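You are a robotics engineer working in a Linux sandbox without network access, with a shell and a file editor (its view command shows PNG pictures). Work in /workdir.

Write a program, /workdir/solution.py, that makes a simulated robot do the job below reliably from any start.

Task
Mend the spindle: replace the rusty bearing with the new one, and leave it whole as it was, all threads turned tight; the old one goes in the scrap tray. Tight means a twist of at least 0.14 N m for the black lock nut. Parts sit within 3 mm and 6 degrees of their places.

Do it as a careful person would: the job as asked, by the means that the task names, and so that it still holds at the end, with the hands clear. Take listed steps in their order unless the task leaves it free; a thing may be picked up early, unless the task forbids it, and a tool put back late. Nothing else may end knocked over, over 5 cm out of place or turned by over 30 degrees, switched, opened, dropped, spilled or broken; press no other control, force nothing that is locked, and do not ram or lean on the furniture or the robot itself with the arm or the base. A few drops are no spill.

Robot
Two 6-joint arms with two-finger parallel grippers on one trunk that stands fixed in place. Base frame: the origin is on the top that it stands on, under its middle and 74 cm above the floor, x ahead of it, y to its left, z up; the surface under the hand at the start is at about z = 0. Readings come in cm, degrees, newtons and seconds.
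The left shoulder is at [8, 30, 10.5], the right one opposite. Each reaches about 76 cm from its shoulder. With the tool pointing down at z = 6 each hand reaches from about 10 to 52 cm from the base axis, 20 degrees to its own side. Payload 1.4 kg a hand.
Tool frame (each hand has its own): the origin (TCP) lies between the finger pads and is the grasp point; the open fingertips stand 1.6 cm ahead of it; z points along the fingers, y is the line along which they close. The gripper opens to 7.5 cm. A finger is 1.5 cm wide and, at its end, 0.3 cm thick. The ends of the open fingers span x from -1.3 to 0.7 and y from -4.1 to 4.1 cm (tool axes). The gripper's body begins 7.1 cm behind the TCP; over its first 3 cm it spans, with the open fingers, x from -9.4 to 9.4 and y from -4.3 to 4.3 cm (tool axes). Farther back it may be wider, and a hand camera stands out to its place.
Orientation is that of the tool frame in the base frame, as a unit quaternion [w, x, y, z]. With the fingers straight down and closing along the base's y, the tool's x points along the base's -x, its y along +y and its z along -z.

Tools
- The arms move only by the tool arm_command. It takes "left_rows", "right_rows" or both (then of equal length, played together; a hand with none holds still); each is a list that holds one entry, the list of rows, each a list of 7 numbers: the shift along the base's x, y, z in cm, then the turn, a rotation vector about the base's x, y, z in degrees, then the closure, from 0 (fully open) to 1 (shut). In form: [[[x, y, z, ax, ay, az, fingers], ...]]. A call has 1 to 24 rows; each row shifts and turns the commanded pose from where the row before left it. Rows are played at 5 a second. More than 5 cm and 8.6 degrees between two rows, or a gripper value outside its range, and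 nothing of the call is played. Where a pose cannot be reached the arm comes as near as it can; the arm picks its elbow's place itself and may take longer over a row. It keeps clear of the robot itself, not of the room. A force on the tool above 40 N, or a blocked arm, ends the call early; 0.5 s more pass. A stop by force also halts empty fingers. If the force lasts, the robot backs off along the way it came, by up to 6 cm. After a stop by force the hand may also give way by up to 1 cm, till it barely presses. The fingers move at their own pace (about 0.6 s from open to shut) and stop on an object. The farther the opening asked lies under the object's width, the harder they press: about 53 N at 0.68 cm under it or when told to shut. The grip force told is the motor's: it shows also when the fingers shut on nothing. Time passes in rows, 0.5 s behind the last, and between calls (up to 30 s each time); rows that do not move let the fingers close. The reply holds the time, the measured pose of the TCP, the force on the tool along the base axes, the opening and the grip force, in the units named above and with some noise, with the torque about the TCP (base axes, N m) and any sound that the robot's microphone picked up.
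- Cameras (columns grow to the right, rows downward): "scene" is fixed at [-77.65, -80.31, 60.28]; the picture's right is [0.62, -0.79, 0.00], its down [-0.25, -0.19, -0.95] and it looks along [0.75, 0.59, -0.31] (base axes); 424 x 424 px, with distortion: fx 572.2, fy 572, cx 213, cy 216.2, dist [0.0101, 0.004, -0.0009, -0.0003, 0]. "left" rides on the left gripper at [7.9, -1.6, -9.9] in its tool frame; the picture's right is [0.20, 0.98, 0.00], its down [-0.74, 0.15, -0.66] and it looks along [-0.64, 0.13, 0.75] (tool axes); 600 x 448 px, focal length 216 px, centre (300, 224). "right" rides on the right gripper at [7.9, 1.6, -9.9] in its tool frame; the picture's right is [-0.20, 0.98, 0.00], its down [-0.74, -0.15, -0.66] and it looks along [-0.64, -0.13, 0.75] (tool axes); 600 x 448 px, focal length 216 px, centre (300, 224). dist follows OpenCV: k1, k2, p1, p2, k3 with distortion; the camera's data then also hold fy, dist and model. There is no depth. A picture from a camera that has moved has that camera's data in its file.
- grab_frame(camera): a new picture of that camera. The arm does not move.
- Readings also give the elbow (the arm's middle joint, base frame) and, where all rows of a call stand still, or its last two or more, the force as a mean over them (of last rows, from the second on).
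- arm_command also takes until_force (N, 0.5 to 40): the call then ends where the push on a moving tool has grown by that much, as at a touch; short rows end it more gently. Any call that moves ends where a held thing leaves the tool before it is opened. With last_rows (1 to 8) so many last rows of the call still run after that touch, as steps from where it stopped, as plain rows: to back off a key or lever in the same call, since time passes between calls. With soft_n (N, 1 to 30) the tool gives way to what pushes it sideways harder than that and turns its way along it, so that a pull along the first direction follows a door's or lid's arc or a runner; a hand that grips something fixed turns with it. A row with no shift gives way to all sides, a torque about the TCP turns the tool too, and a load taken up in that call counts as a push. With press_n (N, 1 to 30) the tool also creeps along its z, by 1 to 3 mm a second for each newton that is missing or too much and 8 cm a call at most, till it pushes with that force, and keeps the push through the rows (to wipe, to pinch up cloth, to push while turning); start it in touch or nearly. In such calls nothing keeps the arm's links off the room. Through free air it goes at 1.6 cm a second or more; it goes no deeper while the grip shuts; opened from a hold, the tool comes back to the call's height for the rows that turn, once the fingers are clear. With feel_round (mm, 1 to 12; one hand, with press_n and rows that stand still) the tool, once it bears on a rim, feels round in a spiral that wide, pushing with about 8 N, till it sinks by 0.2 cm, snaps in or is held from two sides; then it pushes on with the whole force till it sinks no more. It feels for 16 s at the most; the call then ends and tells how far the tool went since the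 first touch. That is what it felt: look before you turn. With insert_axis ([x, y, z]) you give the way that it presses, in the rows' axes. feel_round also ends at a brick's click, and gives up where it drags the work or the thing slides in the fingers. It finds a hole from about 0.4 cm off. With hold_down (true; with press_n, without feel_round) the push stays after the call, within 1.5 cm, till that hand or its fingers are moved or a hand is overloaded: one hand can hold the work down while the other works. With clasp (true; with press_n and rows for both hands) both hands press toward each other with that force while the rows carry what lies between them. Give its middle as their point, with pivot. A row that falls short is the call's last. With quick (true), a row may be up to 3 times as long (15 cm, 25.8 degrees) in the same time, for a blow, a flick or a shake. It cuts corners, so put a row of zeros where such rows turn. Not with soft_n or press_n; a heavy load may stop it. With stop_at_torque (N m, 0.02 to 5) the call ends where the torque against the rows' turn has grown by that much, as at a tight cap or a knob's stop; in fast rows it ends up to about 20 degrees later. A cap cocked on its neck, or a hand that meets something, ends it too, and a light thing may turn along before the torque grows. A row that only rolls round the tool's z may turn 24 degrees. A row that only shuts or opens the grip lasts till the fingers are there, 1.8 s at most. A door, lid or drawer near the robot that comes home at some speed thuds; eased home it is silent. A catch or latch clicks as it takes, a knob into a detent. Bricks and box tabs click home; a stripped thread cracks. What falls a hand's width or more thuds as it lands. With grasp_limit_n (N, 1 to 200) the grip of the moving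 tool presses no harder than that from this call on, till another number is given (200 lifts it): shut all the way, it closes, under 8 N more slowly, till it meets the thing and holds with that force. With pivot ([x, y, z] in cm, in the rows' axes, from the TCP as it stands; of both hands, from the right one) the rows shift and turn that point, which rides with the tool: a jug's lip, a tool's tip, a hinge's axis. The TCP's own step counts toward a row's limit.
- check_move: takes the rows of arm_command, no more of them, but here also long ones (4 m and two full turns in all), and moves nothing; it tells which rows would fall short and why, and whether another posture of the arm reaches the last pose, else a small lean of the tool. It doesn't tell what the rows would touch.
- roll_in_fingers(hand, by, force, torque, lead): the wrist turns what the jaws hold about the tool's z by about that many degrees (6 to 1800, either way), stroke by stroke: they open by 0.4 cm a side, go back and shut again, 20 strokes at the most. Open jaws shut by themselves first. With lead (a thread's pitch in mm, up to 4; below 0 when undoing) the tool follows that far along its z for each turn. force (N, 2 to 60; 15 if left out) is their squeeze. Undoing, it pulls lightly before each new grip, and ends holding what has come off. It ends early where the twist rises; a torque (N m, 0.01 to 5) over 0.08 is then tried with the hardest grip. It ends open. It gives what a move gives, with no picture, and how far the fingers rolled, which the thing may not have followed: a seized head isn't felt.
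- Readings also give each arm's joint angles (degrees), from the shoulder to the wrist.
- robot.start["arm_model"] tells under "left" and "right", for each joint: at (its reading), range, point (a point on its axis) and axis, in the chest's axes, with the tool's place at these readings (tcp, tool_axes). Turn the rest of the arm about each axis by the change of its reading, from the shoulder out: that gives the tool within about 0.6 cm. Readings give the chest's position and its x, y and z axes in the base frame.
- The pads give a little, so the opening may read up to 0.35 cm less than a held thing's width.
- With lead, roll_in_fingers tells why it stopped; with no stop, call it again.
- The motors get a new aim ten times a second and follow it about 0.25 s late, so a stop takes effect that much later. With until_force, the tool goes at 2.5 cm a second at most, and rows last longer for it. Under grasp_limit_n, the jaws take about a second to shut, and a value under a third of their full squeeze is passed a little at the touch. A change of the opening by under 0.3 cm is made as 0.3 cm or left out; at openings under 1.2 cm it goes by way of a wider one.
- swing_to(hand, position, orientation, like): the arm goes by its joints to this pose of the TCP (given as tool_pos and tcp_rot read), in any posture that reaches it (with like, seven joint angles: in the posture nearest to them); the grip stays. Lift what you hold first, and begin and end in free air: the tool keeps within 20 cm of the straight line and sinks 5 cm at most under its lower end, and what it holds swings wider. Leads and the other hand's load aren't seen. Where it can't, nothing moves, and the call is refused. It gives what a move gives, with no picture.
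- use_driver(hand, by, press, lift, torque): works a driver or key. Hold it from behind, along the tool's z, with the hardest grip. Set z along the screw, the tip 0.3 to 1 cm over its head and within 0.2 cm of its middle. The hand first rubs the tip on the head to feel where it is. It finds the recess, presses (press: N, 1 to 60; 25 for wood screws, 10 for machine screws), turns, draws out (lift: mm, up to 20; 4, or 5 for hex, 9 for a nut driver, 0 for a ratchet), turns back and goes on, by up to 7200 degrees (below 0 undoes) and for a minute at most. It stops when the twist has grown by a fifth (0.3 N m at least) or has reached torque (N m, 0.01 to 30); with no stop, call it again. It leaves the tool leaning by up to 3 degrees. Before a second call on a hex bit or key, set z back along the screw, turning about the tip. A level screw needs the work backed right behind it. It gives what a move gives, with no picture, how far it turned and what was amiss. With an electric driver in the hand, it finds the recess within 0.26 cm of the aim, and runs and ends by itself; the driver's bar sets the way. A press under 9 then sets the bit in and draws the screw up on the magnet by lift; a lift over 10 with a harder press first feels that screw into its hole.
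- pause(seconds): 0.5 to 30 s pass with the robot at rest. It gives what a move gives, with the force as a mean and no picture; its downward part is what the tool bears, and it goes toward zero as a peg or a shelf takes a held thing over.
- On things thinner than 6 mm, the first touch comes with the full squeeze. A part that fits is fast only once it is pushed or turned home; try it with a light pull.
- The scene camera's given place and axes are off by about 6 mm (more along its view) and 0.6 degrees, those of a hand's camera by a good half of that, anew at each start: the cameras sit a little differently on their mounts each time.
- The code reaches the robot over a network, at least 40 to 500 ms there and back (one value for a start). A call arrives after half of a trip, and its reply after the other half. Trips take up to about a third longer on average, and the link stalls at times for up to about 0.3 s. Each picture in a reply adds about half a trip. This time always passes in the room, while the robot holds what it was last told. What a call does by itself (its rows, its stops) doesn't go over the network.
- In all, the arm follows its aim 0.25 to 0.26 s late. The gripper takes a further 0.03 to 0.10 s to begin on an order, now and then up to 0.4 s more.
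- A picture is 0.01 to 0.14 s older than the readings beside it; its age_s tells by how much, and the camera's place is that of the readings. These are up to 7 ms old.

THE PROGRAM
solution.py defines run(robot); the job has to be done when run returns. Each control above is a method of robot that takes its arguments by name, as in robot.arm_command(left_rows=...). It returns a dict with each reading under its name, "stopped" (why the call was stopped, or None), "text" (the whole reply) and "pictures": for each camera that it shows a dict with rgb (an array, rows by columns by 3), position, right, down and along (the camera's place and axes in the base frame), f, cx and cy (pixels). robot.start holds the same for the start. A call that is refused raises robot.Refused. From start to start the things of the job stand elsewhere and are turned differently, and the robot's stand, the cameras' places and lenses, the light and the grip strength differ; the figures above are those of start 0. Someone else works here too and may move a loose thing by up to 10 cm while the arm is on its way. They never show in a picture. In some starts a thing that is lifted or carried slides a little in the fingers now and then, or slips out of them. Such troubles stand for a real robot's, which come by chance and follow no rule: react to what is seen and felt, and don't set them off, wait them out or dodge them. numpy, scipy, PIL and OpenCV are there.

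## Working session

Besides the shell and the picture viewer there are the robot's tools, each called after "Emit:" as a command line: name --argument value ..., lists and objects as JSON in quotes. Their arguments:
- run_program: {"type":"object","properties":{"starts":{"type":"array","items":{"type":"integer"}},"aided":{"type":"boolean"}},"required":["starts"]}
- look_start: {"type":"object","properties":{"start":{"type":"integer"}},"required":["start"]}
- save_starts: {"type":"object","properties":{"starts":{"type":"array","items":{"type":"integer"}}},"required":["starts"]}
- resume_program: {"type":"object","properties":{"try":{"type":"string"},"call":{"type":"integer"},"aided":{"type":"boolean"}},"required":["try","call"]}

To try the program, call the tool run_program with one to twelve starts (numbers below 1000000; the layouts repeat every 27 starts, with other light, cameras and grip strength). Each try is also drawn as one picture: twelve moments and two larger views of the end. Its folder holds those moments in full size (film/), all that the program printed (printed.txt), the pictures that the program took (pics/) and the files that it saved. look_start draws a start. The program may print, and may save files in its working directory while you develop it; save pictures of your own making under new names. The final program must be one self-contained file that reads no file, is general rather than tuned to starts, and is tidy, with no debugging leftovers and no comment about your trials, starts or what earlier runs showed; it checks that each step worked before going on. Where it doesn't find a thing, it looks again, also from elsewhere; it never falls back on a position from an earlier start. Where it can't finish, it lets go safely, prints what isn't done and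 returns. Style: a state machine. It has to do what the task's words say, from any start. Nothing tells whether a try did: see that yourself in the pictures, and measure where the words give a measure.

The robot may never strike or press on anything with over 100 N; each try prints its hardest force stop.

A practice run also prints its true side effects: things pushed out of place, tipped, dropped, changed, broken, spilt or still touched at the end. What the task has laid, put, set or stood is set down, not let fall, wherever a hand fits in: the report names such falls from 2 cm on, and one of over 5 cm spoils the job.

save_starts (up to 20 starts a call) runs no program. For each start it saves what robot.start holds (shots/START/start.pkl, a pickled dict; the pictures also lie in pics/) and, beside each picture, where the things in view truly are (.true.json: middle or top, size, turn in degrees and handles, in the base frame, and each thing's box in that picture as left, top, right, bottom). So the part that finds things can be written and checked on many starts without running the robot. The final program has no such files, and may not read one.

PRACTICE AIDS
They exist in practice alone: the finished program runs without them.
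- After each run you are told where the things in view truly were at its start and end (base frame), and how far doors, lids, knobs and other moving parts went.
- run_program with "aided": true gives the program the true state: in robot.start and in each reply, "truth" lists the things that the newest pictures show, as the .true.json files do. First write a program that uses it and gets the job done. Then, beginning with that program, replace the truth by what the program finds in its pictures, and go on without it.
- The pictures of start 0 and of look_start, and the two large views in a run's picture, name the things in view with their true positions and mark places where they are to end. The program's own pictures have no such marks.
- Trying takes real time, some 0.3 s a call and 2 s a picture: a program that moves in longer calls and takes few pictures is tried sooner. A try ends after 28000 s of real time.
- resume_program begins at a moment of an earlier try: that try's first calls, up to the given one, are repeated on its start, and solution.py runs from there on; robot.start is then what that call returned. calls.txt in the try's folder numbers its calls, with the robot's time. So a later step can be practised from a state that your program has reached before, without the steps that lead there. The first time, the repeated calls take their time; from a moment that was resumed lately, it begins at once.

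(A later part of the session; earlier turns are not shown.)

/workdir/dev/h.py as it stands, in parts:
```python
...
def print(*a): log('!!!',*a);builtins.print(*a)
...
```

```bash
cd /workdir && cat src/f_job.py
```

```text
# --------------------------------------------------------------------------------------- job

class Job:
    """The state machine. Each state is a method that checks its own result and returns the next state."""

    PITCH = 25           # the tool's lean that keeps the gripper's body off the shaft
    SWEEP = 110          # half of one stroke on the nut
    TWIST = .33          # N m that the nut is tightened with, beyond the wrist's friction
    PATIENCE = 6         # how often one step may fail

    def __init__(self, robot):
        self.calibration = Calibration()
        self.left, self.right = (Arm(robot, hand, self.calibration) for hand in ("left", "right"))
        self.arm, self.bench = self.left, Bench(self.calibration)
        self.stack, self.rise = [RUSTY] + MENDED[1:], 0.      # rise: of the top part, above its seat
        self.spindle_seen, self.calibrated, self.missing = False, set(), [NEW]
        self.lookouts = cycle(product((65, 40, 85, 55), (self.left, self.right)))
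        self.nut_engaged, self.scrapped, self.tight = True, False, False
        self.troubles, self.failures = (Trouble, robot.Refused), Counter()

    def run(self):
        state = self.retract
        while state:
            try:
                state = state()
            except self.troubles as trouble:
                print("%s: %s" % (state.__name__, trouble))
                step = state.__name__, len(self.stack), self.scrapped
                self.failures[step] += 1
                hopeless = self.failures[step] >= self.PATIENCE or sum(self.failures.values()) > 6 * self.PATIENCE
                state = self.give_up if hopeless else self.recover

    # what the states share

    @property
    def spindle(self):
        return self.calibration.spindle().p

    def on_shaft(self, level):
        return self.spindle + UP * level

    def nearest_arms(self, place):
        return sorted((self.left, self.right), key=lambda arm: arm.reach(place))

    def next_part(self):
        """The part to be taken from the bench next, if any."""
        if RUSTY in self.stack or NUT in self.stack:
            return None
        return MENDED[len(self.stack)] if self.scrapped else RUSTY

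    def overview(self, arm, bearing):
        return arm.facing(arm.point(17, bearing, 21), 18)

    def rest(self, arm):
        arm.travel(self.overview(arm, 0))

    def use(self, arm):
        """Makes this the working arm, after the other has drawn back."""
        if arm is not self.arm:
            self.rest(self.arm)
            self.arm = arm
        return arm

    def sight_spindle(self):
        """Takes a picture and calibrates the working arm by the spindle in it."""
        for _ in range(2):
            view = self.arm.look()
            if self.arm.locate_spindle(view, spindle_solid(self.stack, self.rise)):
                return view
        raise Trouble("the spindle does not look as expected")

    def height_on_shaft(self, view, part, lowest):
        """Where a part is seen on the shaft (the middle of its underside), or None."""
        frame, shaft = view.camera.inverse(), Solid([(*self.spindle[:2], .85, 0, SHAFT_TOP)])
        hidden = lambda points: view.behind_fingers(points) | shaft.blocks(view.camera.apply(points), view.camera.p)
        best, found = .3, None
        for level in np.arange(lowest - .2, SHAFT_TOP + .2, .5):
            aside = within(.7 if level > SHAFT_TOP - .5 else .08, .08)
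            places = self.on_shaft(level) + lattice(aside, aside, np.arange(0, .5, .05))
            scores = view.rate(part_solid(part), frame, places + UP * part.height / 2, hidden)
            scores -= .1 * span(places, self.spindle)
            if scores.max() > best:
                best, found = scores.max(), places[scores.argmax()]
        return found

    def check_grip(self):
        arm = self.arm
        if not arm.spans(arm.load.part):
            raise Trouble("the %s has left the fingers" % arm.load.part.name)

    def plan(self, arm, options, width, spared=None):
        """The first of some (pose, ...) options that keeps clear of things and that the arm can reach."""
        rooms = [self.bench.clearance(option[0], width, spared) for option in options]
        for least, most in ((1.2, np.inf), (.4, 1.2)):
            for option, room in zip(options, rooms):
                if least <= room <= most and arm.can_reach(option[0]):
                    return option
        return None

    def swivels(self, arm):
        return [arm.side * swivel for swivel in (0, 20, 35, 50, -30, 70, -60, 95, -90)]

    def lay_down(self, place, swivel, width):
        """Lowers the held part till it bears at a place, lets go, and notes where it then lies."""
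        arm, part = self.arm, self.arm.load.part
        arm.slide(arm.placing(place + 1.5 * UP, swivel), until_force=15)
        arm.settle(arm.placing(place + 1.2 * UP, swivel), .3, .5, 2)
        for depth in (.5, .5, 1., 1.5):
            self.check_grip()
            arm.slide(arm.placing(place - depth * UP, swivel), pace=.4, until_force=9)
            height = arm.load_place[2] - place[2]
            if .25 - depth < height < .6:
                break
        if height > 1.2:
            raise Trouble("something is in the way of the " + part.name)
        laid = arm.load_place
        arm.release(width)
        self.missing.append(part)
        arm.slide(arm.pose.shifted(4.5 * UP))
        view = arm.look()
        found = view.match_part(part, laid, 1.5)
        if found is None:
            raise Trouble("the %s is not where it was laid" % part.name)
        self.record(part, found, view)

    # states

    def retract(self):
        """Draws both hands back from where they start, narrow and outward, so that they hook nothing."""
        for arm in (self.right, self.left):
            arm.set_opening(1.5)
            aside = arm.pose.shifted([-2, 2.5 * arm.side, 1])
            if not arm.slide(aside, self.overview(arm, 10 * arm.side)):
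                raise Trouble("the %s arm was stopped on its way" % arm.hand)
            arm.set_opening(arm.OPEN)
        return self.decide

    def decide(self):
        """Chooses the next step from where the parts are."""
        load, top = self.arm.load, self.stack[-1] if self.stack else None
        if not self.spindle_seen:
            return self.find_spindle
        if len(self.calibrated) < 2:
            return self.calibrate
        if load and load.part is RUSTY:
            return self.scrap
        if load:
            return self.put_on if load.part is self.next_part() and abs(load.pitch - self.PITCH) < 5 else self.park
        if not self.bench.tray:
            return self.find_tray
        if self.missing:
            return self.find_part
        if RUSTY in self.stack:
            return self.unscrew if self.nut_engaged else self.take_off
        if top and self.rise > (THREAD_LENGTH + .25 if top is NUT else .25):
            return self.take_off
        if top is not NUT:
            return self.pick
        return self.finish if self.tight else self.screw

    def find_spindle(self):
        """Looks for the spindle with either hand, from other bearings each time."""
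        for _ in range(6):
            bearing, arm = next(self.lookouts)
            self.use(arm).travel(self.overview(arm, -arm.side * bearing))
            view = arm.look()
            for place in view.spindle_places():
                for _ in range(3):
                    self.calibration.restart(place)
                    if not arm.locate_spindle(view, spindle_solid(self.stack)):
                        break
                    place = self.calibration.x[:3]
                else:
                    self.spindle_seen = True
                    return self.decide
        raise Trouble("the spindle was not found")

    def calibrate(self):
        """Looks at the spindle from several poses with one arm, and over that arm's side of the bench."""
        arm = self.use(self.arm if self.arm.hand not in self.calibrated else
                       self.left if self.arm is self.right else self.right)
        arm.travel(self.overview(arm, arm.bearing(self.spindle)))
        arm.locate_spindle(arm.look(), spindle_solid(self.stack))
        matched = 0
        for back, aside, z, pitch, swivel in ((4, 0, 21.5, 20, 0), (0, 2, 20.5, 25, -30), (2, -2, 20, 18, 35)):
            point = arm.point(arm.reach(self.spindle) - back, arm.bearing(self.spindle) + 2 * aside, z)
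            arm.slide(arm.facing(point, pitch, swivel))
            matched += arm.locate_spindle(arm.look(), spindle_solid(self.stack))
        if matched < 2 or not arm.mount_known:
            self.spindle_seen, self.calibrated = False, set()
            raise Trouble("the %s arm could not be calibrated" % arm.hand)
        self.calibrated.add(arm.hand)
        self.survey()
        return self.decide

    def survey(self):
        """Looks over the working arm's side of the bench."""
        for bearing in (-55, -5, 45):
            self.arm.travel(self.overview(self.arm, self.arm.side * bearing))
            self.take_stock(self.arm.look())

    def take_stock(self, view):
        """Notes the bare bench, the tray and the missing parts in a view from above."""
        self.bench.note(view)
        self.bench.tray = self.bench.tray or view.find_tray()
        for part in list(self.missing):
            place = view.search_part(part, self.bench.places.values())
            if place is not None:
                self.record(part, place, view)

    def record(self, part, place, view):
        """Notes where a part was seen to lie. The rusty bearing is done with once it lies in the tray."""
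        self.missing.remove(part)
        if part is RUSTY and view.is_in_tray(place):
            self.scrapped = True
        else:
            self.bench.places[part] = place

    def search(self, arms, found):
        """Looks over the bench, first from above, then toward the arms' feet, then far out, till found()."""
        def poses(arm):
            bearings = sorted(arm.side * np.arange(-90, 91, 45), key=lambda b: abs(b - arm.bearing(arm.pose.p)))
            yield [arm.facing(arm.point(17, b, 16), 4) for b in bearings]
            yield [arm.facing(arm.point(20, arm.side * b, 15), 0, arm.side * swivel)
                   for b, swivel in ((-10, -100), (-40, -100), (-50, 100), (0, 100))]
            yield [arm.facing(arm.point(21, b, 27), 35) for b in bearings]

        for stage, arm in product(range(3), arms):
            for pose in list(poses(self.use(arm)))[stage]:
                if self.bench.clearance(pose, arm.OPEN) > 2:
                    arm.travel(pose)
                    self.take_stock(arm.look())
                    if found():
                        return True
        return False

    def find_tray(self):
        if not self.search([self.right, self.left], lambda: self.bench.tray):
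            raise Trouble("the scrap tray was not found")
        return self.decide

    def find_part(self):
        """Looks for a missing part on the shaft and all over the bench."""
        arm, part = self.arm, self.missing[0]
        arm.opening = arm.OPEN
        if arm.pose.p[2] < 10:
            arm.travel(Pose(at_height(arm.pose.p, 10), arm.pose.R))
        view = arm.look()
        self.take_stock(view)
        if part in self.missing and not any(other.seat >= part.seat for other in self.stack):
            arm.travel(arm.gripping(self.on_shaft(SHAFT_TOP + 2.2), 0, self.PITCH))
            view = self.sight_spindle()
            floor = self.stack[-1].seat + self.stack[-1].height if self.stack else RUSTY.seat
            place = self.height_on_shaft(view, part, floor)
            if place is not None and view.has_colour(part, place):
                self.missing.remove(part)
                self.stack.append(part)
                self.rise = place[2] - part.seat
                return self.decide
            self.take_stock(view)
        arms = sorted((self.left, self.right), key=lambda other: other is not arm)
        if part in self.missing and not self.search(arms, lambda: part not in self.missing):
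            raise Trouble("the %s was not found" % part.name)
        return self.decide

    def reach_round_nut(self):
        """Brings the nearer hand upright round the nut."""
        arm = self.use(self.nearest_arms(self.spindle)[0])
        arm.opening = 2 * NUT.radius + 2
        arm.travel(arm.facing(self.on_shaft(arm.HIGH), 12))
        self.sight_spindle()
        arm.settle(arm.facing(self.on_shaft(arm.HIGH - .6), 8), .25, .5, 2)
        if not arm.slide(arm.facing(self.nut_grip(), 0), pace=1, until_force=15):
            raise Trouble("the fingers met something on their way round the nut")
        self.measure_nut()
        return arm

    def nut_grip(self):
        return self.on_shaft(NUT.seat + self.rise * .85 + 1.2)

    def measure_nut(self):
        place = self.height_on_shaft(self.sight_spindle(), NUT, NUT.seat)
        if place is None:
            raise Trouble("the nut was not seen")
        self.rise = np.clip(place[2] - NUT.seat, 0, THREAD_LENGTH)

    def stroke(self, way, squeeze, step=13., press=0., **options):
        """One stroke on the nut, undoing (1) or doing up (-1). Returns its angle and whether it ran to its end."""
        arm = self.arm
        arm.twist(self.nut_grip(), -way * self.SWEEP)
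        arm.settle(arm.facing(self.nut_grip(), 0, -way * self.SWEEP), .2, .3, 2)
        start, arm.opening = arm.swivel(), 2 * NUT.radius - squeeze
        ended = arm.twist(self.nut_grip(), way * self.SWEEP, way * .09 - press, step, **options)
        angle, gripped = abs(arm.swivel() - start), arm.spans(NUT)
        arm.opening = 2 * NUT.radius + 1.5
        if not gripped:
            raise Trouble("the fingers missed the nut")
        self.rise = np.clip(self.rise + way * angle / 360 * THREAD_PITCH, 0, THREAD_LENGTH)
        return angle, ended

    def leave_nut(self):
        arm = self.arm
        arm.opening = 2 * NUT.radius + 2
        arm.twist(self.nut_grip(), 0)
        arm.slide(arm.facing(self.on_shaft(arm.HIGH + .5), 14))

    def unscrew(self):
        """Turns the nut off its thread; it stays lying on the shaft."""
        self.reach_round_nut()
        needed = max(360, (THREAD_LENGTH - self.rise) / THREAD_PITCH * 360 + 150)
        for count in range(18):
            needed -= self.stroke(1, 1. if self.rise < .15 else .5)[0]
            if count % 3 == 2 or needed < 0:
                self.measure_nut()
            if needed < 0 and self.rise > THREAD_LENGTH - .17:
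                self.leave_nut()
                self.nut_engaged = False
                return self.decide
        raise Trouble("the nut does not come off")

    def take_off(self):
        """Lifts the top part off the shaft."""
        part = self.stack[-1]
        arm = self.use(self.nearest_arms(self.bench.tray.p)[0] if part is RUSTY else self.parking_arm())
        grasp = lambda place: arm.gripping(place, part.gap, self.PITCH)
        overhang = self.stack[-2].radius - part.radius if len(self.stack) > 1 else 0
        arm.opening = 2 * part.radius + (min(1.5, 2 * overhang - .5) if overhang > .6 else 1.5)
        arm.travel(grasp(self.on_shaft(max(SHAFT_TOP, part.seat + self.rise + part.height) + 1)))
        place = self.height_on_shaft(self.sight_spindle(), part, min(part.seat, part.seat + self.rise))
        if place is None:
            self.missing.append(self.stack.pop())
            self.rise = 0.
            raise Trouble("the %s is not on the shaft" % part.name)
        balanced = place[2] > SHAFT_TOP - .2
        self.rise = place[2] - part.seat if abs(place[2] - part.seat - self.rise) > .3 else self.rise
        offset = at_height((place - self.spindle) * balanced, part.seat + self.rise)
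        arm.slide(grasp(self.spindle + offset + (part.height + .5) * UP), pace=1.5, until_force=15)
        self.sight_spindle()
        arm.settle(grasp(self.spindle + offset + (part.height + .1) * UP), .2, .4, 2)
        goal = grasp(self.spindle + offset)
        arm.slide(goal, pace=.5, until_force=12)
        arm.settle(goal, .15, .12)
        if np.linalg.norm(goal.p - arm.pose.p) > .45:
            raise Trouble("the fingers did not get round the " + part.name)
        arm.grip(part, self.spindle + offset)
        for force in (14, 18, 22):
            arm.slide(arm.placing(self.on_shaft(SHAFT_TOP + 1.1)), pace=1, until_force=force)
            if arm.load_place[2] > SHAFT_TOP + .5 or not arm.spans(part):
                break
            if part is NUT and arm.load_place[2] < NUT.seat + self.rise + .4 and force > 15:
                arm.release(2 * part.radius + 1.5)
                self.nut_engaged = RUSTY in self.stack
                raise Trouble("the nut is still on its thread")
        self.stack.pop()
        self.rise = 0.
        self.check_grip()
        if not arm.locate_load(arm.look()) or arm.load_place[2] < SHAFT_TOP + .2:
            raise Trouble("the %s did not come clear of the shaft" % part.name)
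        return self.decide

    def parking_arm(self):
        """The arm on the side away from the tray."""
        return self.nearest_arms(self.bench.tray.p)[1]

    def park(self):
        """Lays the held part on a bare spot of the bench."""
        arm, part = self.arm, self.arm.load.part
        width = 2 * part.radius + 1.4
        for _ in range(4):
            options = [(arm.placing(spot, swivel), spot, swivel)
                       for spot in self.bench.spots(arm) for swivel in self.swivels(arm)[:3]]
            option = self.plan(arm, options, width)
            if option is None:
                self.survey()
                raise Trouble("there is no room for the " + part.name)
            pose, spot, swivel = option
            arm.travel(pose.shifted(8 * UP))
            self.check_grip()
            view = arm.look()
            arm.locate_load(view)
            self.bench.note(view)
            if self.bench.is_bare(view, spot):
                self.lay_down(spot, swivel, width)
                return self.decide
        raise Trouble("no bare spot was found for the " + part.name)

    def scrap(self):
        """Lays the rusty bearing in the tray, looking for the tray again on the way down."""
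        arm, width = self.arm, 2 * RUSTY.radius + .9
        if not self.bench.tray and not self.search([arm], lambda: self.bench.tray):
            raise Trouble("the scrap tray was not found")
        tray = self.bench.tray
        floor = sorted(lattice([-1, 0, 1], [-2.2, 0, 2.2], [TRAY_FLOOR]), key=np.linalg.norm)
        options = [(arm.placing(tray.apply(spot), swivel), spot, swivel) for spot in floor for swivel in self.swivels(arm)]
        option = self.plan(arm, options, width)
        if option is None:
            raise Trouble("the scrap tray cannot be reached")
        _, spot, swivel = option
        place = tray.apply(spot)
        for height in (9, 4.5):
            arm.travel(arm.placing(place + height * UP, swivel))
            self.check_grip()
            view = arm.look()
            arm.locate_load(view)
            self.bench.tray = view.find_tray() or self.bench.tray
            shift = self.bench.tray.p - tray.p
            place = at_height(tray.apply(spot) + shift, TRAY_FLOOR)
            if np.linalg.norm(shift[:2]) > 2:
                raise Trouble("the scrap tray is not where it was")
            if not view.is_in_tray(place):
                self.bench.tray = None
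                raise Trouble("the scrap tray is not under the hand")
        self.lay_down(place, swivel, width)
        return self.decide

    def plan_grasp(self, part):
        """An arm, a lean and a swivel for taking a part from the bench, at the working lean if it can be."""
        place, width = self.bench.places[part], 2 * part.radius + 1.8
        arms = self.nearest_arms(self.bench.tray.p if part is RUSTY else place)
        for arm in (arm for arm in arms if arm.reach(place) < 48):
            self.use(arm)
            if arm.reach(place) < 23:
                arm.travel(self.overview(arm, arm.bearing(place)))
            options = [(arm.gripping(place, part.gap, pitch, swivel), pitch, swivel)
                       for pitch in (self.PITCH, 12, 0, -12, -24) for swivel in self.swivels(arm)]
            option = self.plan(arm, options, width, part)
            if option:
                return arm, option[1], option[2]
        raise Trouble("the %s cannot be reached" % part.name)

    def pick(self):
        """Takes the next part from the bench, looking for it again on the way down."""
        part = self.next_part()
        arm, pitch, swivel = self.plan_grasp(part)
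        grasp = lambda height: arm.gripping(self.bench.places[part] + height * UP, part.gap, pitch, swivel)
        arm.opening = 2 * part.radius + 1.8
        for height, reach in ((7.5, 2.4), (3., 1.)):
            arm.travel(grasp(height))
            expected = self.bench.places.pop(part)
            found = arm.look().match_part(part, expected, reach)
            if found is None:
                self.missing.append(part)
                raise Trouble("the %s is not where it was" % part.name)
            self.bench.places[part] = found
        arm.settle(grasp(part.height + .4), .2, .4, 3)
        arm.slide(grasp(0), pace=.5, until_force=12)
        arm.settle(grasp(0), .18, .12)
        if np.linalg.norm(grasp(0).p - arm.pose.p) > .5:
            raise Trouble("the fingers did not get round the " + part.name)
        arm.grip(part, self.bench.places[part])
        del self.bench.places[part]
        arm.slide(arm.pose.shifted(3 * UP))
        self.check_grip()
        if not arm.locate_load(arm.look()):
            raise Trouble("the %s was not seen in the fingers" % part.name)
        return self.decide

    def aim(self, level):
        """Looks at the shaft and the held part, and brings the part over the shaft at a level."""
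        arm = self.arm
        self.check_grip()
        if not arm.locate_load(self.sight_spindle()):
            raise Trouble("the %s was not seen in the fingers" % arm.load.part.name)
        arm.settle(arm.placing(self.on_shaft(level)), .07, .15, 5)

    def feel_for_shaft(self, radius):
        """Bears down lightly and circles, so that the held part drops over what it rests on."""
        arm = self.arm
        below = self.on_shaft(arm.load_place[2] - .45)
        spiral = [below + turn(UP * 45 * k) @ [radius * min(1, (k + 2) / 14), 0, 0] for k in range(21)]
        arm.play(arm.leading(arm.route([arm.placing(point) for point in spiral + [below]])))

    def lower_onto(self, seat):
        """Lowers the held part along the shaft in steps too short to press hard, feeling round where it catches."""
        arm, catches = self.arm, 0
        low_enough = min(seat + .35, SHAFT_TOP - .28)
        while arm.load_place[2] > low_enough and catches < (3 if arm.load_place[2] > SHAFT_TOP - .25 else 6):
            goal = max(arm.load_place[2] - 1.2, seat - .45)
            arm.slide(arm.placing(self.on_shaft(goal)), pace=.5)
            self.check_grip()
            if arm.load_place[2] > max(goal + .6, low_enough):
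                self.feel_for_shaft(.25 + .08 * (catches % 3))
                catches += 1
        if arm.load_place[2] > min(seat + 1.2, SHAFT_TOP - .25):
            raise Trouble("the %s does not go down the shaft" % arm.load.part.name)

    def put_on(self):
        """Slips the held part over the shaft and lets it go on its seat."""
        arm, part = self.arm, self.arm.load.part
        seat = part.seat + (THREAD_LENGTH if part is NUT else 0)
        arm.travel(arm.placing(self.on_shaft(SHAFT_TOP + 1.2)))
        self.aim(SHAFT_TOP + .65)
        self.aim(SHAFT_TOP + .3)
        if abs(arm.load.pitch - self.PITCH) > 5:
            return self.decide
        self.lower_onto(seat)
        arm.release(2 * part.radius + 1.4)
        self.missing.append(part)
        arm.slide(arm.gripping(self.on_shaft(max(SHAFT_TOP, seat + part.height) + 1.2), 0, self.PITCH))
        view = arm.look()
        arm.locate_spindle(view, spindle_solid(self.stack + [part], seat - part.seat))
        place = self.height_on_shaft(view, part, part.seat)
        if place is None:
            raise Trouble("the %s is not on the shaft" % part.name)
        self.missing.remove(part)
        self.stack.append(part)
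        self.rise = place[2] - part.seat
        if place[2] > seat + .25:
            raise Trouble("the %s is not on its seat" % part.name)
        self.rise = seat - part.seat
        return self.decide

    def screw(self):
        """Runs the nut down its thread."""
        self.reach_round_nut()
        for count in range(20):
            starting, near = self.rise > THREAD_LENGTH - .2, self.rise < .15
            _, ended = self.stroke(-1, .5, 8 if near else 13, .3 * starting, stop_at_torque=.15)
            if not ended or near or count % 3 == 2:
                self.arm.release(self.arm.opening)
                self.measure_nut()
            if not ended and self.rise < .22:
                return self.tighten
        raise Trouble("the nut does not run down")

    def tighten(self):
        """Turns the nut on in small steps till it resists with the twist wanted."""
        arm = self.arm
        arm.twist(self.nut_grip(), 85)
        arm.twist(self.nut_grip(), 70, step=4)
        friction = abs(arm.torque)
        arm.settle(arm.facing(self.nut_grip(), 0, 70), .12, .2)
        arm.set_opening(2 * NUT.radius - 1.1)
        if not arm.spans(NUT):
            raise Trouble("the fingers missed the nut")
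        goal, twist = arm.swivel(), 0
        while twist < self.TWIST and goal > -40:
            goal -= 3 if twist < .15 else 1.5
            arm.play([arm.joints_for(arm.facing(self.nut_grip(), 0, goal), arm.q)])
            twist = arm.torque - friction
        arm.release(2 * NUT.radius + 2)
        self.measure_nut()
        self.leave_nut()
        if twist < self.TWIST or self.rise > .25:
            raise Trouble("the nut is not tight")
        self.rise, self.tight = 0., True
        return self.decide

    def recover(self):
        """Finds out whether the hand still holds its part, and lifts it clear."""
        arm = self.arm
        if arm.load and not arm.spans(arm.load.part):
            self.missing.append(arm.load.part)
            arm.load = None
        if not arm.load:
            arm.set_opening(max(arm.width + .8, arm.opening))
        at_spindle = span(arm.pose.p, self.spindle) < 5
        arm.slide(arm.pose.shifted(UP * max(0, arm.HIGH - arm.pose.p[2] if at_spindle else 5 - arm.pose.p[2])),
                  pace=1, until_force=25)
        return self.decide

    def finish(self):
        self.rest(self.arm)
        print("The spindle is mended and the rusty bearing is in the scrap tray.")

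    def give_up(self):
        """Sets down what is held, draws the hand back and says what is left to do."""
        arm = self.arm
        with suppress(*self.troubles):
            if arm.load:
                self.park()
        with suppress(*self.troubles):
            if arm.load:
                arm.slide(arm.pose.shifted(-UP * (arm.load_place[2] + .5)), pace=.5, until_force=12)
                arm.release(2 * arm.load.part.radius + 1.4)
        with suppress(*self.troubles):
            self.rest(arm)
        undone = [] if self.scrapped else ["the rusty bearing is not in the scrap tray"]
        undone += ["the %s is not on the spindle" % part.name for part in MENDED if part not in self.stack]
        print("Not done: " + "; ".join(undone + ["the lock nut has not been tightened"] * (not self.tight)) + ".")


def run(robot):
    Job(robot).run()
```

```bash
cd /workdir && cat dev/ed.py dev/q4.py dev/vw.py dev/load.py dev/v.sh; cat dev/h.py; nproc
```

```text
def sub(path, old, new, n=1):
    s=open(path).read()
    assert s.count(old)>=1, (path, old)
    assert n!=1 or s.count(old)==1, (path, old, s.count(old))
    open(path,'w').write(s.replace(old,new))
def between(path,a,b,new):
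    s=open(path).read();i=s.index(a);j=s.index(b,i+1)
    open(path,'w').write(s[:i]+new+s[j:])
A='src/d_arm.py';J='src/f_job.py';V='src/c_vision.py';B='src/e_bench.py';S='src/b_shapes.py';H='dev/h.py';Gm='src/a_geometry.py'
exec(open('/workdir/dev/vw.py').read().split("if __name__")[0])
import os
rows=[]
for d in sorted(glob.glob('/workdir/runs/01[67]_start*')):
    s=os.path.basename(d)
    for e in views(s):
        if e['state'] in('calibrate','scrap','find_part') and not(s=='017_start3' and e['n']>225):
            v=mkview(e)
            inside = lattice(*np.outer(TRAY[:2] - 1, np.linspace(-1, 1, 5)), [2])
            outside = lattice(*np.outer(TRAY[:2] + 2.5, np.linspace(-1, 1, 5)), [1.5])
            outside = outside[(np.abs(outside[:, :2]) > TRAY[:2]).any(1)]
            pose_of = lambda x: Pose([x[0], x[1], x[3]], turn(UP * x[2]))
            for place in v.likely_places(inside, v.red, outside, v.bench, 1., range(-90, 90, 15), 2):
                fit = fit_edges(v, Solid([], TRAY), lambda x: v.camera.inverse() @ pose_of(x), np.r_[place, 0], np.diag([2, 2, 12, .6]) ** 2, (16, 12, 8, 6, 4, 4), (), v.behind_hand)
                ei=v.evidence(pose_of(fit.x).apply(inside), v.red);eo=v.evidence(pose_of(fit.x).apply(outside), v.bench)
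                true=abs(fit.x[0]-21)<4 and fit.x[1]<-20
                rows.append((true,s,e['n'],e['state'],e['hand'],fit.x,fit.support,fit.count,ei.mean(),np.abs(ei).mean(),eo.mean(),span(v.camera.p,fit.x),v.camera.p[2]))
pickle.dump(rows,open('/tmp/trays.pkl','wb'))
for r in sorted(rows,key=lambda r:(r[0],r[6])):
    if (not r[0] and r[6]>.4) or (r[0] and (r[6]<.8 or r[8]<.7)): print(r[0],*r[1:6],' '.join('%.2f'%x for x in r[6:]))
print(sum(r[0] for r in rows),len(rows))
exec(open('/workdir/dev/load.py').read())
def views(d):
    out=[]
    with open(f'/workdir/runs/{d}/views.pkl','rb') as f:
        while True:
            try: e=pickle.load(f)
            except EOFError: break
            e['pic']['rgb']=cv2.imdecode(e['pic']['rgb'],1);out.append(e)
    return out
PARTS={p.name:p for p in MENDED+[RUSTY]}
def mkview(e):
    load=e['load'] and Load(PARTS[e['load'][0]],Pose(*e['load'][1:]))
    return View(e['pic'],Pose(*e['cam']),Pose(*e['mount']),e['w'],load)
if __name__=='__main__' and len(sys.argv)>2:
    vs=views(sys.argv[1]);ns=[int(a) for a in sys.argv[2:]]
    cv2.imwrite('/tmp/v.png',tile([crop(e['pic']['rgb'],0,0,600,448,1,label='%d %s %s'%(e['n'],e['hand'],e['state'])) for e in vs if e['n'] in ns],2 if len(ns)<5 else 3))
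import pickle,glob,sys
exec(''.join(open(f).read() for f in sorted(glob.glob('/workdir/src/*.py'))))
np.set_printoptions(precision=2,suppress=True,linewidth=220)
class Rb:
    def __init__(s,n): s.start=pickle.load(open(f'/workdir/shots/{n}/start.pkl','rb'))
def tile(ims,cols):
    h=max(i.shape[0] for i in ims);w=max(i.shape[1] for i in ims)
    M=np.zeros((h*((len(ims)+cols-1)//cols),w*cols,3),np.uint8)
    for k,i in enumerate(ims): M[h*(k//cols):h*(k//cols)+i.shape[0],w*(k%cols):w*(k%cols)+i.shape[1]]=i
    return M
def crop(rgb,x0,y0,w,h,sc,pts=(),label='',gamma=1):
    x0=int(np.clip(x0,0,rgb.shape[1]-w));y0=int(np.clip(y0,0,rgb.shape[0]-h))
    im=cv2.resize((255*(np.asarray(rgb)[y0:y0+h,x0:x0+w,::-1]/255.)**gamma).astype(np.uint8),None,fx=sc,fy=sc,interpolation=cv2.INTER_CUBIC)
    for u in pts: cv2.circle(im,tuple(int(v) for v in np.round((u-[x0,y0]+.5)*sc-.5)),1,(0,255,255),-1)
    cv2.putText(im,label,(3,12),0,.4,(0,0,255),1)
    return im
#!/bin/bash
# compact log view
sed -e 's/\[.rusty.*\] rise/rise/; s/\[.new.*\] rise/rise/; s/stopped in row \([0-9]*\) ([a-z]* hand): the force on the tool changed by as much as was asked.*/F/; s/; the commanded pose[a-z ,]*//; s/  */ /g; s/np.float64//g; s/\[ /[/g; s/ \]/]/g' "$1" | grep -v "STOP [0-9]* F$"

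import pickle,builtins,time,zlib,traceback
np.set_printoptions(precision=2,suppress=True,linewidth=240)
_OUT=open('log.txt','w');LOG=[];G={}
def log(*a): builtins.print(*a,file=_OUT,flush=True)
def print(*a): log('!!!',*a);builtins.print(*a)
TN={'lock nut':'nut','thrust collar':'collar','toothed pulley':'pulley','flinger ring':'flinger','red bearing':'red bearing','spacer sleeve':'sleeve','rusty bearing':'rusty','new bearing':'new bearing'}
PARTS={p.name:p for p in MENDED+[RUSTY]}
class Counted:
    def __init__(s,r,n=0): s._r=r;s.n=n;s.start=r.start;s.Refused=r.Refused;s.last=r.start;s.truth={};s.pics=0
    def __getattr__(s,k):
        if k.startswith('_'): raise AttributeError(k)
        def call(**g):
            s.n+=1;r=getattr(s._r,k)(**g)
            if k=='grab_frame':
                s.pics+=1;s.frame=r
                for t in r.get('truth') or []:
                    if 'centre' in t: s.truth[t['name']]=t
                if s.pics==1: log('frame keys',list(r))
            elif k!='check_move':
                s.last=r
                x=[l for l in r['text'].split('\n') if any(w in l for w in('reach','sound','heard','hears'))]
                if r['stopped'] or x: log('      STOP',s.n,r['stopped'],x)
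            return r
        return call
def checkpoint(robot,job):
    class P(pickle.Pickler):
        def persistent_id(s,o):
            if isinstance(o,Counted): return 'robot'
            if isinstance(o,Part): return 'P:'+o.name
            if isinstance(o,type) and globals().get(o.__name__) is o and o.__module__ not in('scipy.spatial._qhull','scipy.spatial.transform._rotation','collections'): return o.__name__
    cells=job.bench.cells;job.bench.cells=None;tr=job.troubles;job.troubles=None;job.__dict__.pop('retract',0);lo=job.lookouts;job.lookouts=None
    with open('ck_%d.pkl'%robot.n,'wb') as f: P(f).dump(job)
    job.bench.cells=cells;job.troubles=tr;job.lookouts=lo
def restore(robot,path):
    class U(pickle.Unpickler):
        def persistent_load(s,k): return robot if k=='robot' else PARTS[k[2:]] if k.startswith('P:') else globals()[k]
    robot.n=int(path.split('ck_')[1][:-4]);job=U(open(path,'rb')).load();job.bench.cells=Bench(None).cells;job.troubles=(Trouble,robot.Refused)
    return job
def wrap(cls,name,after=None,before=None):
    f=getattr(cls,name)
    def g(s,*a,**k):
        if before: before(s,*a,**k)
        r=f(s,*a,**k)
        if after: after(s,r,*a,**k)
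        return r
    g.__name__=name;setattr(cls,name,g)
def where(a):
    S=a.calibration.spindle().p;r=a.robot.last;h=a.hand
    p=a.load_place if a.load else a.pose.p;near=span(p,S)<5
    return '%s%s %s lag %s F %s w %.2f/%.0f'%('load' if a.load else 'tcp','-S' if near else '',p-S*near,a.pose_at(a.command).p-a.pose.p,np.array(r[h+'_wrist_force']),a.width,r[h+'_finger_force'])
def true(robot,part):
    for t in robot.frame.get('truth') or []:
        if TN[part.name] in t['name'] and 'centre' in t: return 'true %s tilt %s'%(np.array(t['centre'])-UP*part.height/2,t['tilt'])
    return ''
wrap(View,'is_in_tray',lambda v,r,p:log('   in_tray',r,p,v.evidence(circle_edge(*p[:2],1.1,3.45,40)[0],v.red).sum(),np.abs(v.evidence(circle_edge(*p[:2],1.1,3.45,40)[0],v.red)).sum()))
def state_in(j):
    r=j.arm.robot;log('==',sys._getframe(1).f_locals['name'],'call',r.n,'t',r.last['t'],j.arm.hand,[p.name.split()[0] for p in j.stack],'rise %.2f'%j.rise,'load',j.arm.load and j.arm.load.part.name,'cpu %.0f'%time.process_time())
import sys
for n in 'retract find_spindle calibrate find_tray find_part unscrew take_off park scrap pick put_on screw tighten recover finish give_up'.split():
    def mk(n): return lambda j:log('==',n,'call',j.arm.robot.n,'t',j.arm.robot.last['t'],j.arm.hand,[p.name.split()[0] for p in j.stack],'rise %.2f'%j.rise,'load',j.arm.load and j.arm.load.part.name,'cpu %.0f'%time.process_time()) or G.update(state=n)
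    wrap(Job,n,before=mk(n))
wrap(Job,'decide',before=lambda j:checkpoint(j.arm.robot,j))
def looked(a,v):
    r=a.robot;d=dict(r.frame['pictures'][a.hand]);d['rgb']=cv2.imencode('.png',np.ascontiguousarray(d['rgb']))[1]
    j=G['job'];LOG.append(dict(n=r.n,state=G.get('state'),hand=a.hand,pic=d,truth=r.frame.get('truth'),view=v,w=a.width,q=a.q.copy(),stack=[p.name for p in j.stack],rise=j.rise))
    flush(1)
def flush(keep):
    while len(LOG)>keep:
        e=LOG.pop(0);v=e.pop('view');e.update(cam=(v.camera.p,v.camera.R),mount=(v.mount.p,v.mount.R),load=v.load and (v.load.part.name,v.load.pose.p,v.load.pose.R),x=getattr(v,'x',None) if getattr(v,'x',None) is not None else G['job'].calibration.x.copy())
        with open('views.pkl','ab') as f: pickle.dump(e,f)
wrap(Arm,'look',looked)
_fit=fit_edges
def fit_edges(*a,**k): G['fit']=_fit(*a,**k);return G['fit']
_rate=View.rate
def rate(s,*a,**k): r=_rate(s,*a,**k);G['rate']=max(G.get('rate',0),r.max());return r
View.rate=rate
def sc(): return 'rate %.2f'%G.pop('rate',0)
def ft(): return 'sup %.2f/%d'%(G['fit'].support,G['fit'].count)
def spindled(a,r,v,s): v.x=a.calibration.x.copy();log('   spindle',a.robot.n,r,ft(),G['fit'].x,'S',a.calibration.x[:3])
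wrap(Arm,'locate_spindle',spindled)
wrap(Arm,'locate_load',lambda a,r,v:log('   held',a.robot.n,r,sc(),ft(),G['fit'].x,'p',a.load.pose.p,'pitch %.1f'%a.load.pitch,where(a),true(a.robot,a.load.part)))
wrap(View,'match_part',lambda v,r,p,pl,reach,*a:(r is not None or not a) and log('   match',G['job'].arm.robot.n,p.name,r,'from',pl,sc(),ft(),true(G['job'].arm.robot,p)),lambda *a:G.pop('rate',0))
wrap(View,'find_tray',lambda v,r:r and log('   tray',r.p,'%.0f'%bearing_of(r.R[:,0]),ft(),G['job'].arm.robot.truth.get('scrap tray',{}).get('centre')))
wrap(Job,'height_on_shaft',lambda j,r,v,p,l:log('   shaft',j.arm.robot.n,p.name,None if r is None else r-j.spindle,sc(),true(j.arm.robot,p)))
wrap(Job,'plan',lambda j,r,a,o,*x:log('   plan',r and r[1:],'call',a.robot.n))
wrap(Job,'stroke',lambda j,r,*a,**k:log('   stroke','%.0f'%r[0],r[1],'rise %.2f'%j.rise,where(j.arm),'Tz',j.arm.robot.last[j.arm.hand+'_ft_torque'][2]))
wrap(Job,'feel_for_shaft',lambda j,r,x:log('   feel %.2f'%x,where(j.arm)))
wrap(Arm,'slide',lambda a,r,*s,**k:('until_force' in k or not r or k.get('pace')==.5) and log('   slide',a.robot.n,r,k.get('until_force'),'miss',a.pose.p-s[-1].p,where(a)))
wrap(Arm,'settle',lambda a,r,g,*x:log('   settle',a.robot.n,a.robot.n-G['n0'],'miss',a.pose.p-g.p),lambda a,*x:G.update(n0=a.robot.n))
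wrap(Arm,'grip',lambda a,r,p,pl:log('   grip',p.name,'dw %.2f'%(a.width-2*p.radius),a.load.pose.p,'pitch %.1f'%a.load.pitch))
wrap(Arm,'spans',lambda a,r,p:r or log('   spans',p.name,a.width))
wrap(Arm,'release',before=lambda a,w:log('   release',where(a),'lag6 %.1f'%(a.command[5]-a.q[5]),'Tz',a.robot.last[a.hand+'_ft_torque'][2]))
wrap(Arm,'calibrate_mount',lambda a,r,p:log('   mount',a.hand,a.mount_known))
RESUME=None
def run(robot):
    robot=Counted(robot)
    try:
        G['job']=job=restore(robot,RESUME) if RESUME else Job(robot)
        if RESUME: job.retract=job.decide
        job.run()
    except Exception: log(traceback.format_exc());raise
    finally:
        flush(0);log('END call',robot.n,'t',robot.last['t'],'pics',robot.pics,'cpu %.0f'%time.process_time())
2
```

```bash
cd /workdir && export OMP_NUM_THREADS=1 OPENBLAS_NUM_THREADS=1 && python3 - <<'E'
import pickle,numpy as np
np.set_printoptions(precision=2,suppress=True,linewidth=220)
rows=pickle.load(open('/tmp/trays.pkl','rb'))
# true,s,n,state,hand,x,support,count,red,seen,outside,dist,camz
import collections
by=collections.defaultdict(list)
for r in rows: by[r[1]].append(r)
for s in sorted(by):
    print(s, [ '%s%d %s d%.0f s%.2f r%.2f o%.2f'%(r[4][0],r[2],r[3][:3],r[11],r[6],r[8],r[10]) for r in by[s] if r[0] and r[6]>.6 and r[3]!='find_part'])
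E
```

```text
016_start1 ['r19 cal d12 s0.96 r0.92 o0.62', 'r19 cal d12 s0.97 r0.92 o0.62', 'r21 cal d9 s0.68 r0.48 o0.50', 'l26 cal d45 s1.00 r1.00 o0.31', 'l26 cal d48 s0.62 r0.80 o0.00', 'l28 cal d42 s0.99 r1.00 o0.38', 'l28 cal d41 s1.00 r1.00 o0.38', 'l30 cal d41 s0.94 r0.32 o0.25', 'r258 scr d12 s0.86 r0.92 o0.56', 'r262 scr d10 s0.90 r1.00 o0.75', 'r266 scr d12 s0.86 r0.92 o0.56', 'r270 scr d10 s0.90 r1.00 o0.75', 'r270 scr d10 s0.91 r1.00 o0.75', 'r274 scr d12 s0.86 r0.84 o0.56', 'r278 scr d10 s0.92 r1.00 o0.75', 'r278 scr d10 s0.91 r1.00 o0.75', 'r282 scr d12 s0.88 r0.84 o0.56', 'r287 scr d10 s0.92 r1.00 o0.75', 'r287 scr d10 s0.65 r0.76 o0.25', 'r291 scr d12 s0.88 r0.84 o0.56', 'r295 scr d10 s0.90 r1.00 o0.75', 'r295 scr d10 s0.63 r0.76 o0.25', 'r299 scr d12 s0.89 r0.84 o0.56', 'r299 scr d12 s0.86 r0.84 o0.56', 'r303 scr d10 s0.91 r0.96 o0.69', 'r307 scr d11 s0.87 r0.80 o0.56', 'r311 scr d10 s0.91 r0.92 o0.69', 'r315 scr d12 s0.90 r0.84 o0.56', 'r315 scr d12 s0.90 r0.84 o0.56', 'r317 scr d11 s0.75 r0.68 o0.31', 'r323 scr d12 s0.75 r0.80 o0.51']
016_start11 ['l8 cal d45 s0.92 r0.92 o0.32', 'l8 cal d46 s0.85 r0.92 o0.38', 'l10 cal d42 s0.85 r1.00 o0.49', 'l12 cal d41 s1.00 r0.56 o0.31', 'l12 cal d40 s0.64 r0.40 o0.50', 'r21 cal d14 s0.77 r0.40 o0.56', 'r29 cal d13 s0.96 r0.76 o0.62', 'r31 cal d9 s1.00 r0.80 o0.56', 'r31 cal d8 s0.70 r0.60 o0.31', 'r213 scr d12 s0.84 r1.00 o0.56', 'r213 scr d10 s0.61 r0.76 o0.31', 'r215 scr d13 s0.85 r0.72 o0.64', 'r221 scr d12 s0.85 r0.76 o0.61']
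016_start17 ['l8 cal d45 s1.00 r1.00 o0.50', 'l8 cal d46 s0.77 r1.00 o0.26', 'l10 cal d42 s0.90 r0.84 o0.29', 'r31 cal d12 s0.97 r0.88 o0.62', 'r33 cal d9 s0.99 r0.64 o0.56']
016_start2 ['l8 cal d46 s0.95 r1.00 o0.35', 'l8 cal d45 s0.96 r1.00 o0.53', 'l10 cal d42 s0.93 r0.84 o0.50', 'l10 cal d42 s0.93 r0.84 o0.44', 'r31 cal d11 s0.98 r0.80 o0.62', 'r33 cal d8 s0.74 r0.52 o0.50', 'r202 scr d12 s0.91 r0.92 o0.56', 'r202 scr d12 s0.89 r0.92 o0.56', 'r204 scr d12 s0.72 r0.68 o0.38', 'r210 scr d12 s0.79 r0.88 o0.44']
016_start20 ['l8 cal d46 s0.98 r1.00 o0.44', 'l8 cal d46 s0.87 r1.00 o0.28', 'l10 cal d42 s0.74 r0.84 o0.50', 'l14 cal d51 s0.65 r0.24 o0.19', 'r29 cal d14 s0.95 r0.80 o0.69', 'r29 cal d14 s0.95 r0.80 o0.69', 'r31 cal d10 s1.00 r0.76 o0.62', 'r229 scr d12 s0.95 r0.96 o0.56', 'r229 scr d12 s0.95 r0.96 o0.56', 'r231 scr d11 s0.93 r0.80 o0.69', 'r237 scr d11 s0.94 r0.76 o0.45']
016_start23 ['l8 cal d45 s1.00 r1.00 o0.50', 'l8 cal d45 s1.00 r1.00 o0.44', 'l10 cal d42 s0.80 r1.00 o0.44', 'l12 cal d41 s1.00 r0.44 o0.50', 'l12 cal d42 s1.00 r0.48 o0.50', 'r21 cal d15 s0.79 r0.44 o0.44', 'r29 cal d13 s0.96 r0.76 o0.62', 'r31 cal d9 s1.00 r0.68 o0.56', 'r31 cal d9 s1.00 r0.68 o0.56', 'r201 scr d12 s0.90 r0.88 o0.56', 'r203 scr d12 s0.84 r0.72 o0.62', 'r209 scr d12 s0.88 r0.76 o0.62', 'r209 scr d12 s0.89 r0.76 o0.62']
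016_start25 ['l8 cal d44 s0.72 r0.68 o0.56', 'l8 cal d46 s0.90 r0.80 o0.38', 'l10 cal d43 s0.82 r1.00 o0.38', 'l10 cal d42 s0.86 r1.00 o0.38', 'l12 cal d41 s1.00 r0.80 o0.38', 'l12 cal d41 s0.69 r0.60 o0.38', 'r21 cal d13 s0.72 r0.56 o0.56', 'r21 cal d15 s0.94 r0.60 o0.56', 'r29 cal d12 s0.95 r0.68 o0.56', 'r29 cal d12 s0.92 r0.68 o0.56', 'r31 cal d8 s1.00 r0.68 o0.56']
016_start27 ['l8 cal d45 s1.00 r1.00 o0.51', 'l8 cal d45 s0.99 r1.00 o0.44', 'l10 cal d41 s0.94 r0.92 o0.44', 'l10 cal d42 s0.79 r0.92 o0.42', 'l12 cal d42 s1.00 r0.28 o0.17', 'r31 cal d12 s0.96 r0.80 o0.50', 'r31 cal d13 s0.72 r0.68 o0.29', 'r33 cal d9 s0.66 r0.56 o0.62', 'r33 cal d10 s0.99 r0.64 o0.44', 'r198 scr d13 s1.00 r0.88 o0.44', 'r200 scr d12 s0.94 r0.68 o0.15', 'r206 scr d12 s0.93 r0.76 o0.27']
016_start3 ['l6 cal d51 s0.62 r0.88 o0.00', 'l6 cal d50 s0.79 r0.88 o0.08', 'l8 cal d46 s0.85 r0.96 o0.35', 'l8 cal d44 s0.62 r0.80 o0.38', 'l10 cal d42 s0.82 r1.00 o0.38', 'l10 cal d42 s1.00 r1.00 o0.31', 'l12 cal d42 s1.00 r0.60 o0.31', 'l14 cal d50 s0.77 r0.28 o0.41', 'r21 cal d15 s0.74 r0.60 o0.56', 'r21 cal d16 s0.95 r0.64 o0.50', 'r29 cal d13 s0.96 r0.76 o0.62', 'r31 cal d9 s1.00 r0.76 o0.62', 'r31 cal d7 s0.75 r0.60 o0.31']
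016_start4 ['r19 cal d16 s0.99 r1.00 o0.69', 'r19 cal d14 s0.66 r0.80 o0.38', 'r21 cal d13 s0.96 r0.92 o0.75', 'l26 cal d44 s1.00 r1.00 o0.59', 'l26 cal d44 s1.00 r1.00 o0.62', 'l28 cal d41 s0.93 r0.84 o0.44', 'l30 cal d42 s0.66 r0.16 o0.25', 'r217 scr d12 s0.97 r0.84 o0.44', 'r219 scr d12 s0.89 r0.68 o0.44', 'r225 scr d12 s0.89 r0.80 o0.44', 'r225 scr d12 s0.89 r0.80 o0.44']
016_start7 []
017_start13 ['l12 cal d45 s0.95 r1.00 o0.16', 'l12 cal d49 s0.63 r0.76 o-0.25', 'l14 cal d42 s0.78 r1.00 o0.38', 'l14 cal d42 s0.76 r1.00 o0.37', 'l16 cal d41 s1.00 r0.40 o0.26', 'l16 cal d41 s1.00 r0.40 o0.27', 'r25 cal d15 s0.83 r0.56 o0.43', 'r33 cal d12 s0.86 r0.68 o0.38', 'r33 cal d11 s0.64 r0.60 o0.31', 'r35 cal d8 s1.00 r0.64 o0.44', 'r35 cal d8 s1.00 r0.64 o0.44', 'r217 scr d12 s0.78 r0.88 o0.31', 'r217 scr d12 s0.78 r0.88 o0.31', 'r219 scr d12 s0.80 r0.68 o0.38', 'r219 scr d12 s0.80 r0.68 o0.38', 'r226 scr d12 s0.83 r0.80 o0.46']
017_start17 ['l12 cal d46 s1.00 r1.00 o0.45', 'l12 cal d45 s1.00 r1.00 o0.49', 'l14 cal d42 s0.91 r0.84 o0.37', 'r35 cal d12 s0.98 r0.92 o0.62', 'r35 cal d12 s0.93 r0.92 o0.62', 'r37 cal d9 s0.66 r0.52 o0.50', 'r214 scr d12 s0.86 r0.88 o0.56', 'r222 scr d12 s0.81 r0.80 o0.50']
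017_start21 ['l12 cal d45 s0.73 r0.96 o0.34', 'l12 cal d43 s0.62 r0.80 o0.38', 'l14 cal d41 s0.81 r1.00 o0.49', 'l14 cal d41 s0.82 r1.00 o0.44', 'l16 cal d40 s0.62 r0.40 o0.50', 'l16 cal d41 s0.79 r0.56 o0.38', 'r25 cal d15 s0.96 r0.80 o0.56', 'r33 cal d12 s0.95 r0.68 o0.56', 'r35 cal d7 s1.00 r0.60 o0.56', 'r205 scr d12 s0.78 r0.92 o0.62', 'r207 scr d12 s0.82 r0.72 o0.62', 'r207 scr d11 s0.66 r0.80 o0.51', 'r216 scr d12 s0.83 r0.72 o0.62', 'r216 scr d12 s0.83 r0.72 o0.64']
017_start22 ['l10 cal d51 s0.79 r1.00 o0.00', 'l12 cal d45 s0.99 r1.00 o0.31', 'l12 cal d46 s0.98 r1.00 o0.29', 'l14 cal d42 s0.87 r1.00 o0.35', 'l16 cal d42 s0.95 r0.40 o0.38', 'l16 cal d42 s0.98 r0.40 o0.38', 'r25 cal d14 s0.76 r0.52 o0.56', 'r25 cal d15 s0.95 r0.56 o0.50', 'r33 cal d13 s0.95 r0.76 o0.56', 'r35 cal d8 s1.00 r0.68 o0.56', 'r209 scr d12 s0.81 r0.92 o0.56', 'r211 scr d12 s0.82 r0.72 o0.62', 'r217 scr d12 s0.86 r0.80 o0.59']
017_start24 ['l12 cal d45 s1.00 r1.00 o0.50', 'l14 cal d41 s0.76 r1.00 o0.44', 'r35 cal d10 s0.98 r0.72 o0.56', 'r35 cal d10 s0.97 r0.72 o0.56', 'r37 cal d8 s0.97 r0.56 o0.50', 'r37 cal d7 s0.84 r0.52 o0.50', 'r220 scr d12 s0.94 r0.88 o0.50', 'r220 scr d12 s0.94 r0.88 o0.50', 'r222 scr d12 s0.83 r0.76 o0.44', 'r222 scr d7 s0.66 r0.48 o0.31', 'r228 scr d12 s0.82 r0.88 o0.44', 'r228 scr d12 s0.64 r0.72 o0.44']
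017_start25 ['l10 cal d52 s0.75 r0.72 o0.03', 'l10 cal d52 s0.73 r0.80 o0.00', 'l12 cal d44 s0.68 r0.68 o0.56', 'l12 cal d46 s0.91 r0.88 o0.38', 'l14 cal d42 s0.82 r1.00 o0.37', 'l14 cal d42 s0.96 r1.00 o0.38', 'l16 cal d41 s0.66 r0.60 o0.38', 'l16 cal d42 s1.00 r0.76 o0.38', 'r25 cal d15 s0.96 r0.64 o0.56', 'r33 cal d12 s0.94 r0.68 o0.56', 'r33 cal d12 s0.92 r0.68 o0.56', 'r35 cal d8 s1.00 r0.68 o0.56', 'r222 scr d12 s0.90 r1.00 o0.50', 'r224 scr d12 s0.86 r0.80 o0.61', 'r232 scr d12 s0.91 r0.80 o0.60', 'r232 scr d12 s0.91 r0.80 o0.60']
017_start26 ['r23 cal d11 s0.98 r0.80 o0.56', 'r23 cal d11 s0.71 r0.60 o0.31', 'r25 cal d8 s0.95 r0.44 o0.50', 'r25 cal d7 s0.84 r0.48 o0.50', 'l30 cal d46 s1.00 r1.00 o0.44', 'l30 cal d46 s1.00 r1.00 o0.44', 'l32 cal d42 s0.92 r0.88 o0.44', 'l32 cal d42 s0.98 r0.84 o0.44', 'l34 cal d42 s0.97 r0.28 o0.28', 'r206 scr d12 s0.96 r0.88 o0.44', 'r206 scr d12 s0.96 r0.88 o0.44', 'r208 scr d12 s0.95 r0.68 o0.44', 'r208 scr d12 s0.95 r0.68 o0.44', 'r214 scr d12 s0.97 r0.88 o0.38']
017_start28 ['r23 cal d12 s1.00 r0.84 o0.62', 'r23 cal d13 s0.72 r0.68 o0.31', 'r25 cal d9 s0.66 r0.52 o0.56', 'l30 cal d45 s1.00 r1.00 o0.62', 'l30 cal d44 s1.00 r1.00 o0.62', 'l32 cal d42 s0.93 r0.84 o0.44', 'l34 cal d41 s0.92 r0.40 o0.30', 'r219 scr d12 s0.86 r0.84 o0.56', 'r221 scr d12 s0.77 r0.72 o0.32', 'r227 scr d12 s0.75 r0.84 o0.38']
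017_start3 ['l10 cal d51 s0.77 r0.96 o-0.06', 'l12 cal d45 s0.86 r0.92 o0.35', 'l12 cal d46 s0.60 r1.00 o0.13', 'l14 cal d42 s0.82 r1.00 o0.34', 'l16 cal d42 s1.00 r0.60 o0.31', 'r25 cal d14 s0.70 r0.60 o0.56', 'r33 cal d13 s0.96 r0.76 o0.62', 'r35 cal d9 s1.00 r0.80 o0.56', 'r35 cal d7 s0.75 r0.60 o0.31']
017_start5 ['l12 cal d45 s0.98 r1.00 o0.33', 'l12 cal d46 s0.76 r1.00 o0.31', 'l14 cal d41 s0.80 r1.00 o0.44', 'l14 cal d42 s0.65 r1.00 o0.31', 'l16 cal d41 s0.78 r0.48 o0.38', 'l16 cal d41 s0.87 r0.44 o0.38', 'l26 cal d52 s0.69 r1.00 o0.06', 'l26 cal d51 s0.84 r0.92 o0.07', 'l28 cal d45 s1.00 r1.00 o0.34', 'l30 cal d42 s0.77 r1.00 o0.35', 'l32 cal d41 s0.94 r0.44 o0.44', 'l32 cal d42 s0.99 r0.44 o0.38', 'r41 cal d15 s0.76 r0.44 o0.56', 'r49 cal d13 s0.95 r0.76 o0.62', 'r49 cal d12 s0.69 r0.60 o0.50', 'r51 cal d9 s1.00 r0.72 o0.56', 'r51 cal d9 s1.00 r0.72 o0.56']
017_start7 ['r23 cal d16 s0.99 r1.00 o0.69', 'r23 cal d14 s0.64 r0.80 o0.38', 'r25 cal d12 s0.98 r0.92 o0.69', 'r25 cal d12 s0.98 r0.92 o0.69', 'l30 cal d46 s0.85 r1.00 o0.32', 'l30 cal d46 s0.86 r1.00 o0.38', 'l32 cal d42 s1.00 r0.88 o0.56', 'l32 cal d42 s0.89 r0.88 o0.56', 'r213 scr d11 s0.99 r0.84 o0.56', 'r215 scr d12 s0.92 r0.72 o0.44', 'r221 scr d12 s0.90 r0.80 o0.44']
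017_start9 ['l12 cal d45 s1.00 r1.00 o0.60', 'l12 cal d45 s1.00 r1.00 o0.62', 'l14 cal d41 s0.93 r0.84 o0.50', 'r35 cal d11 s0.98 r0.80 o0.62', 'r35 cal d11 s0.72 r0.60 o0.31', 'r37 cal d8 s0.92 r0.56 o0.50', 'r37 cal d8 s0.78 r0.52 o0.50', 'r202 scr d13 s0.97 r0.88 o0.50', 'r202 scr d13 s0.97 r0.88 o0.50', 'r204 scr d12 s0.94 r0.76 o0.44', 'r210 scr d12 s0.94 r0.88 o0.44', 'r210 scr d12 s0.94 r0.88 o0.44']
```

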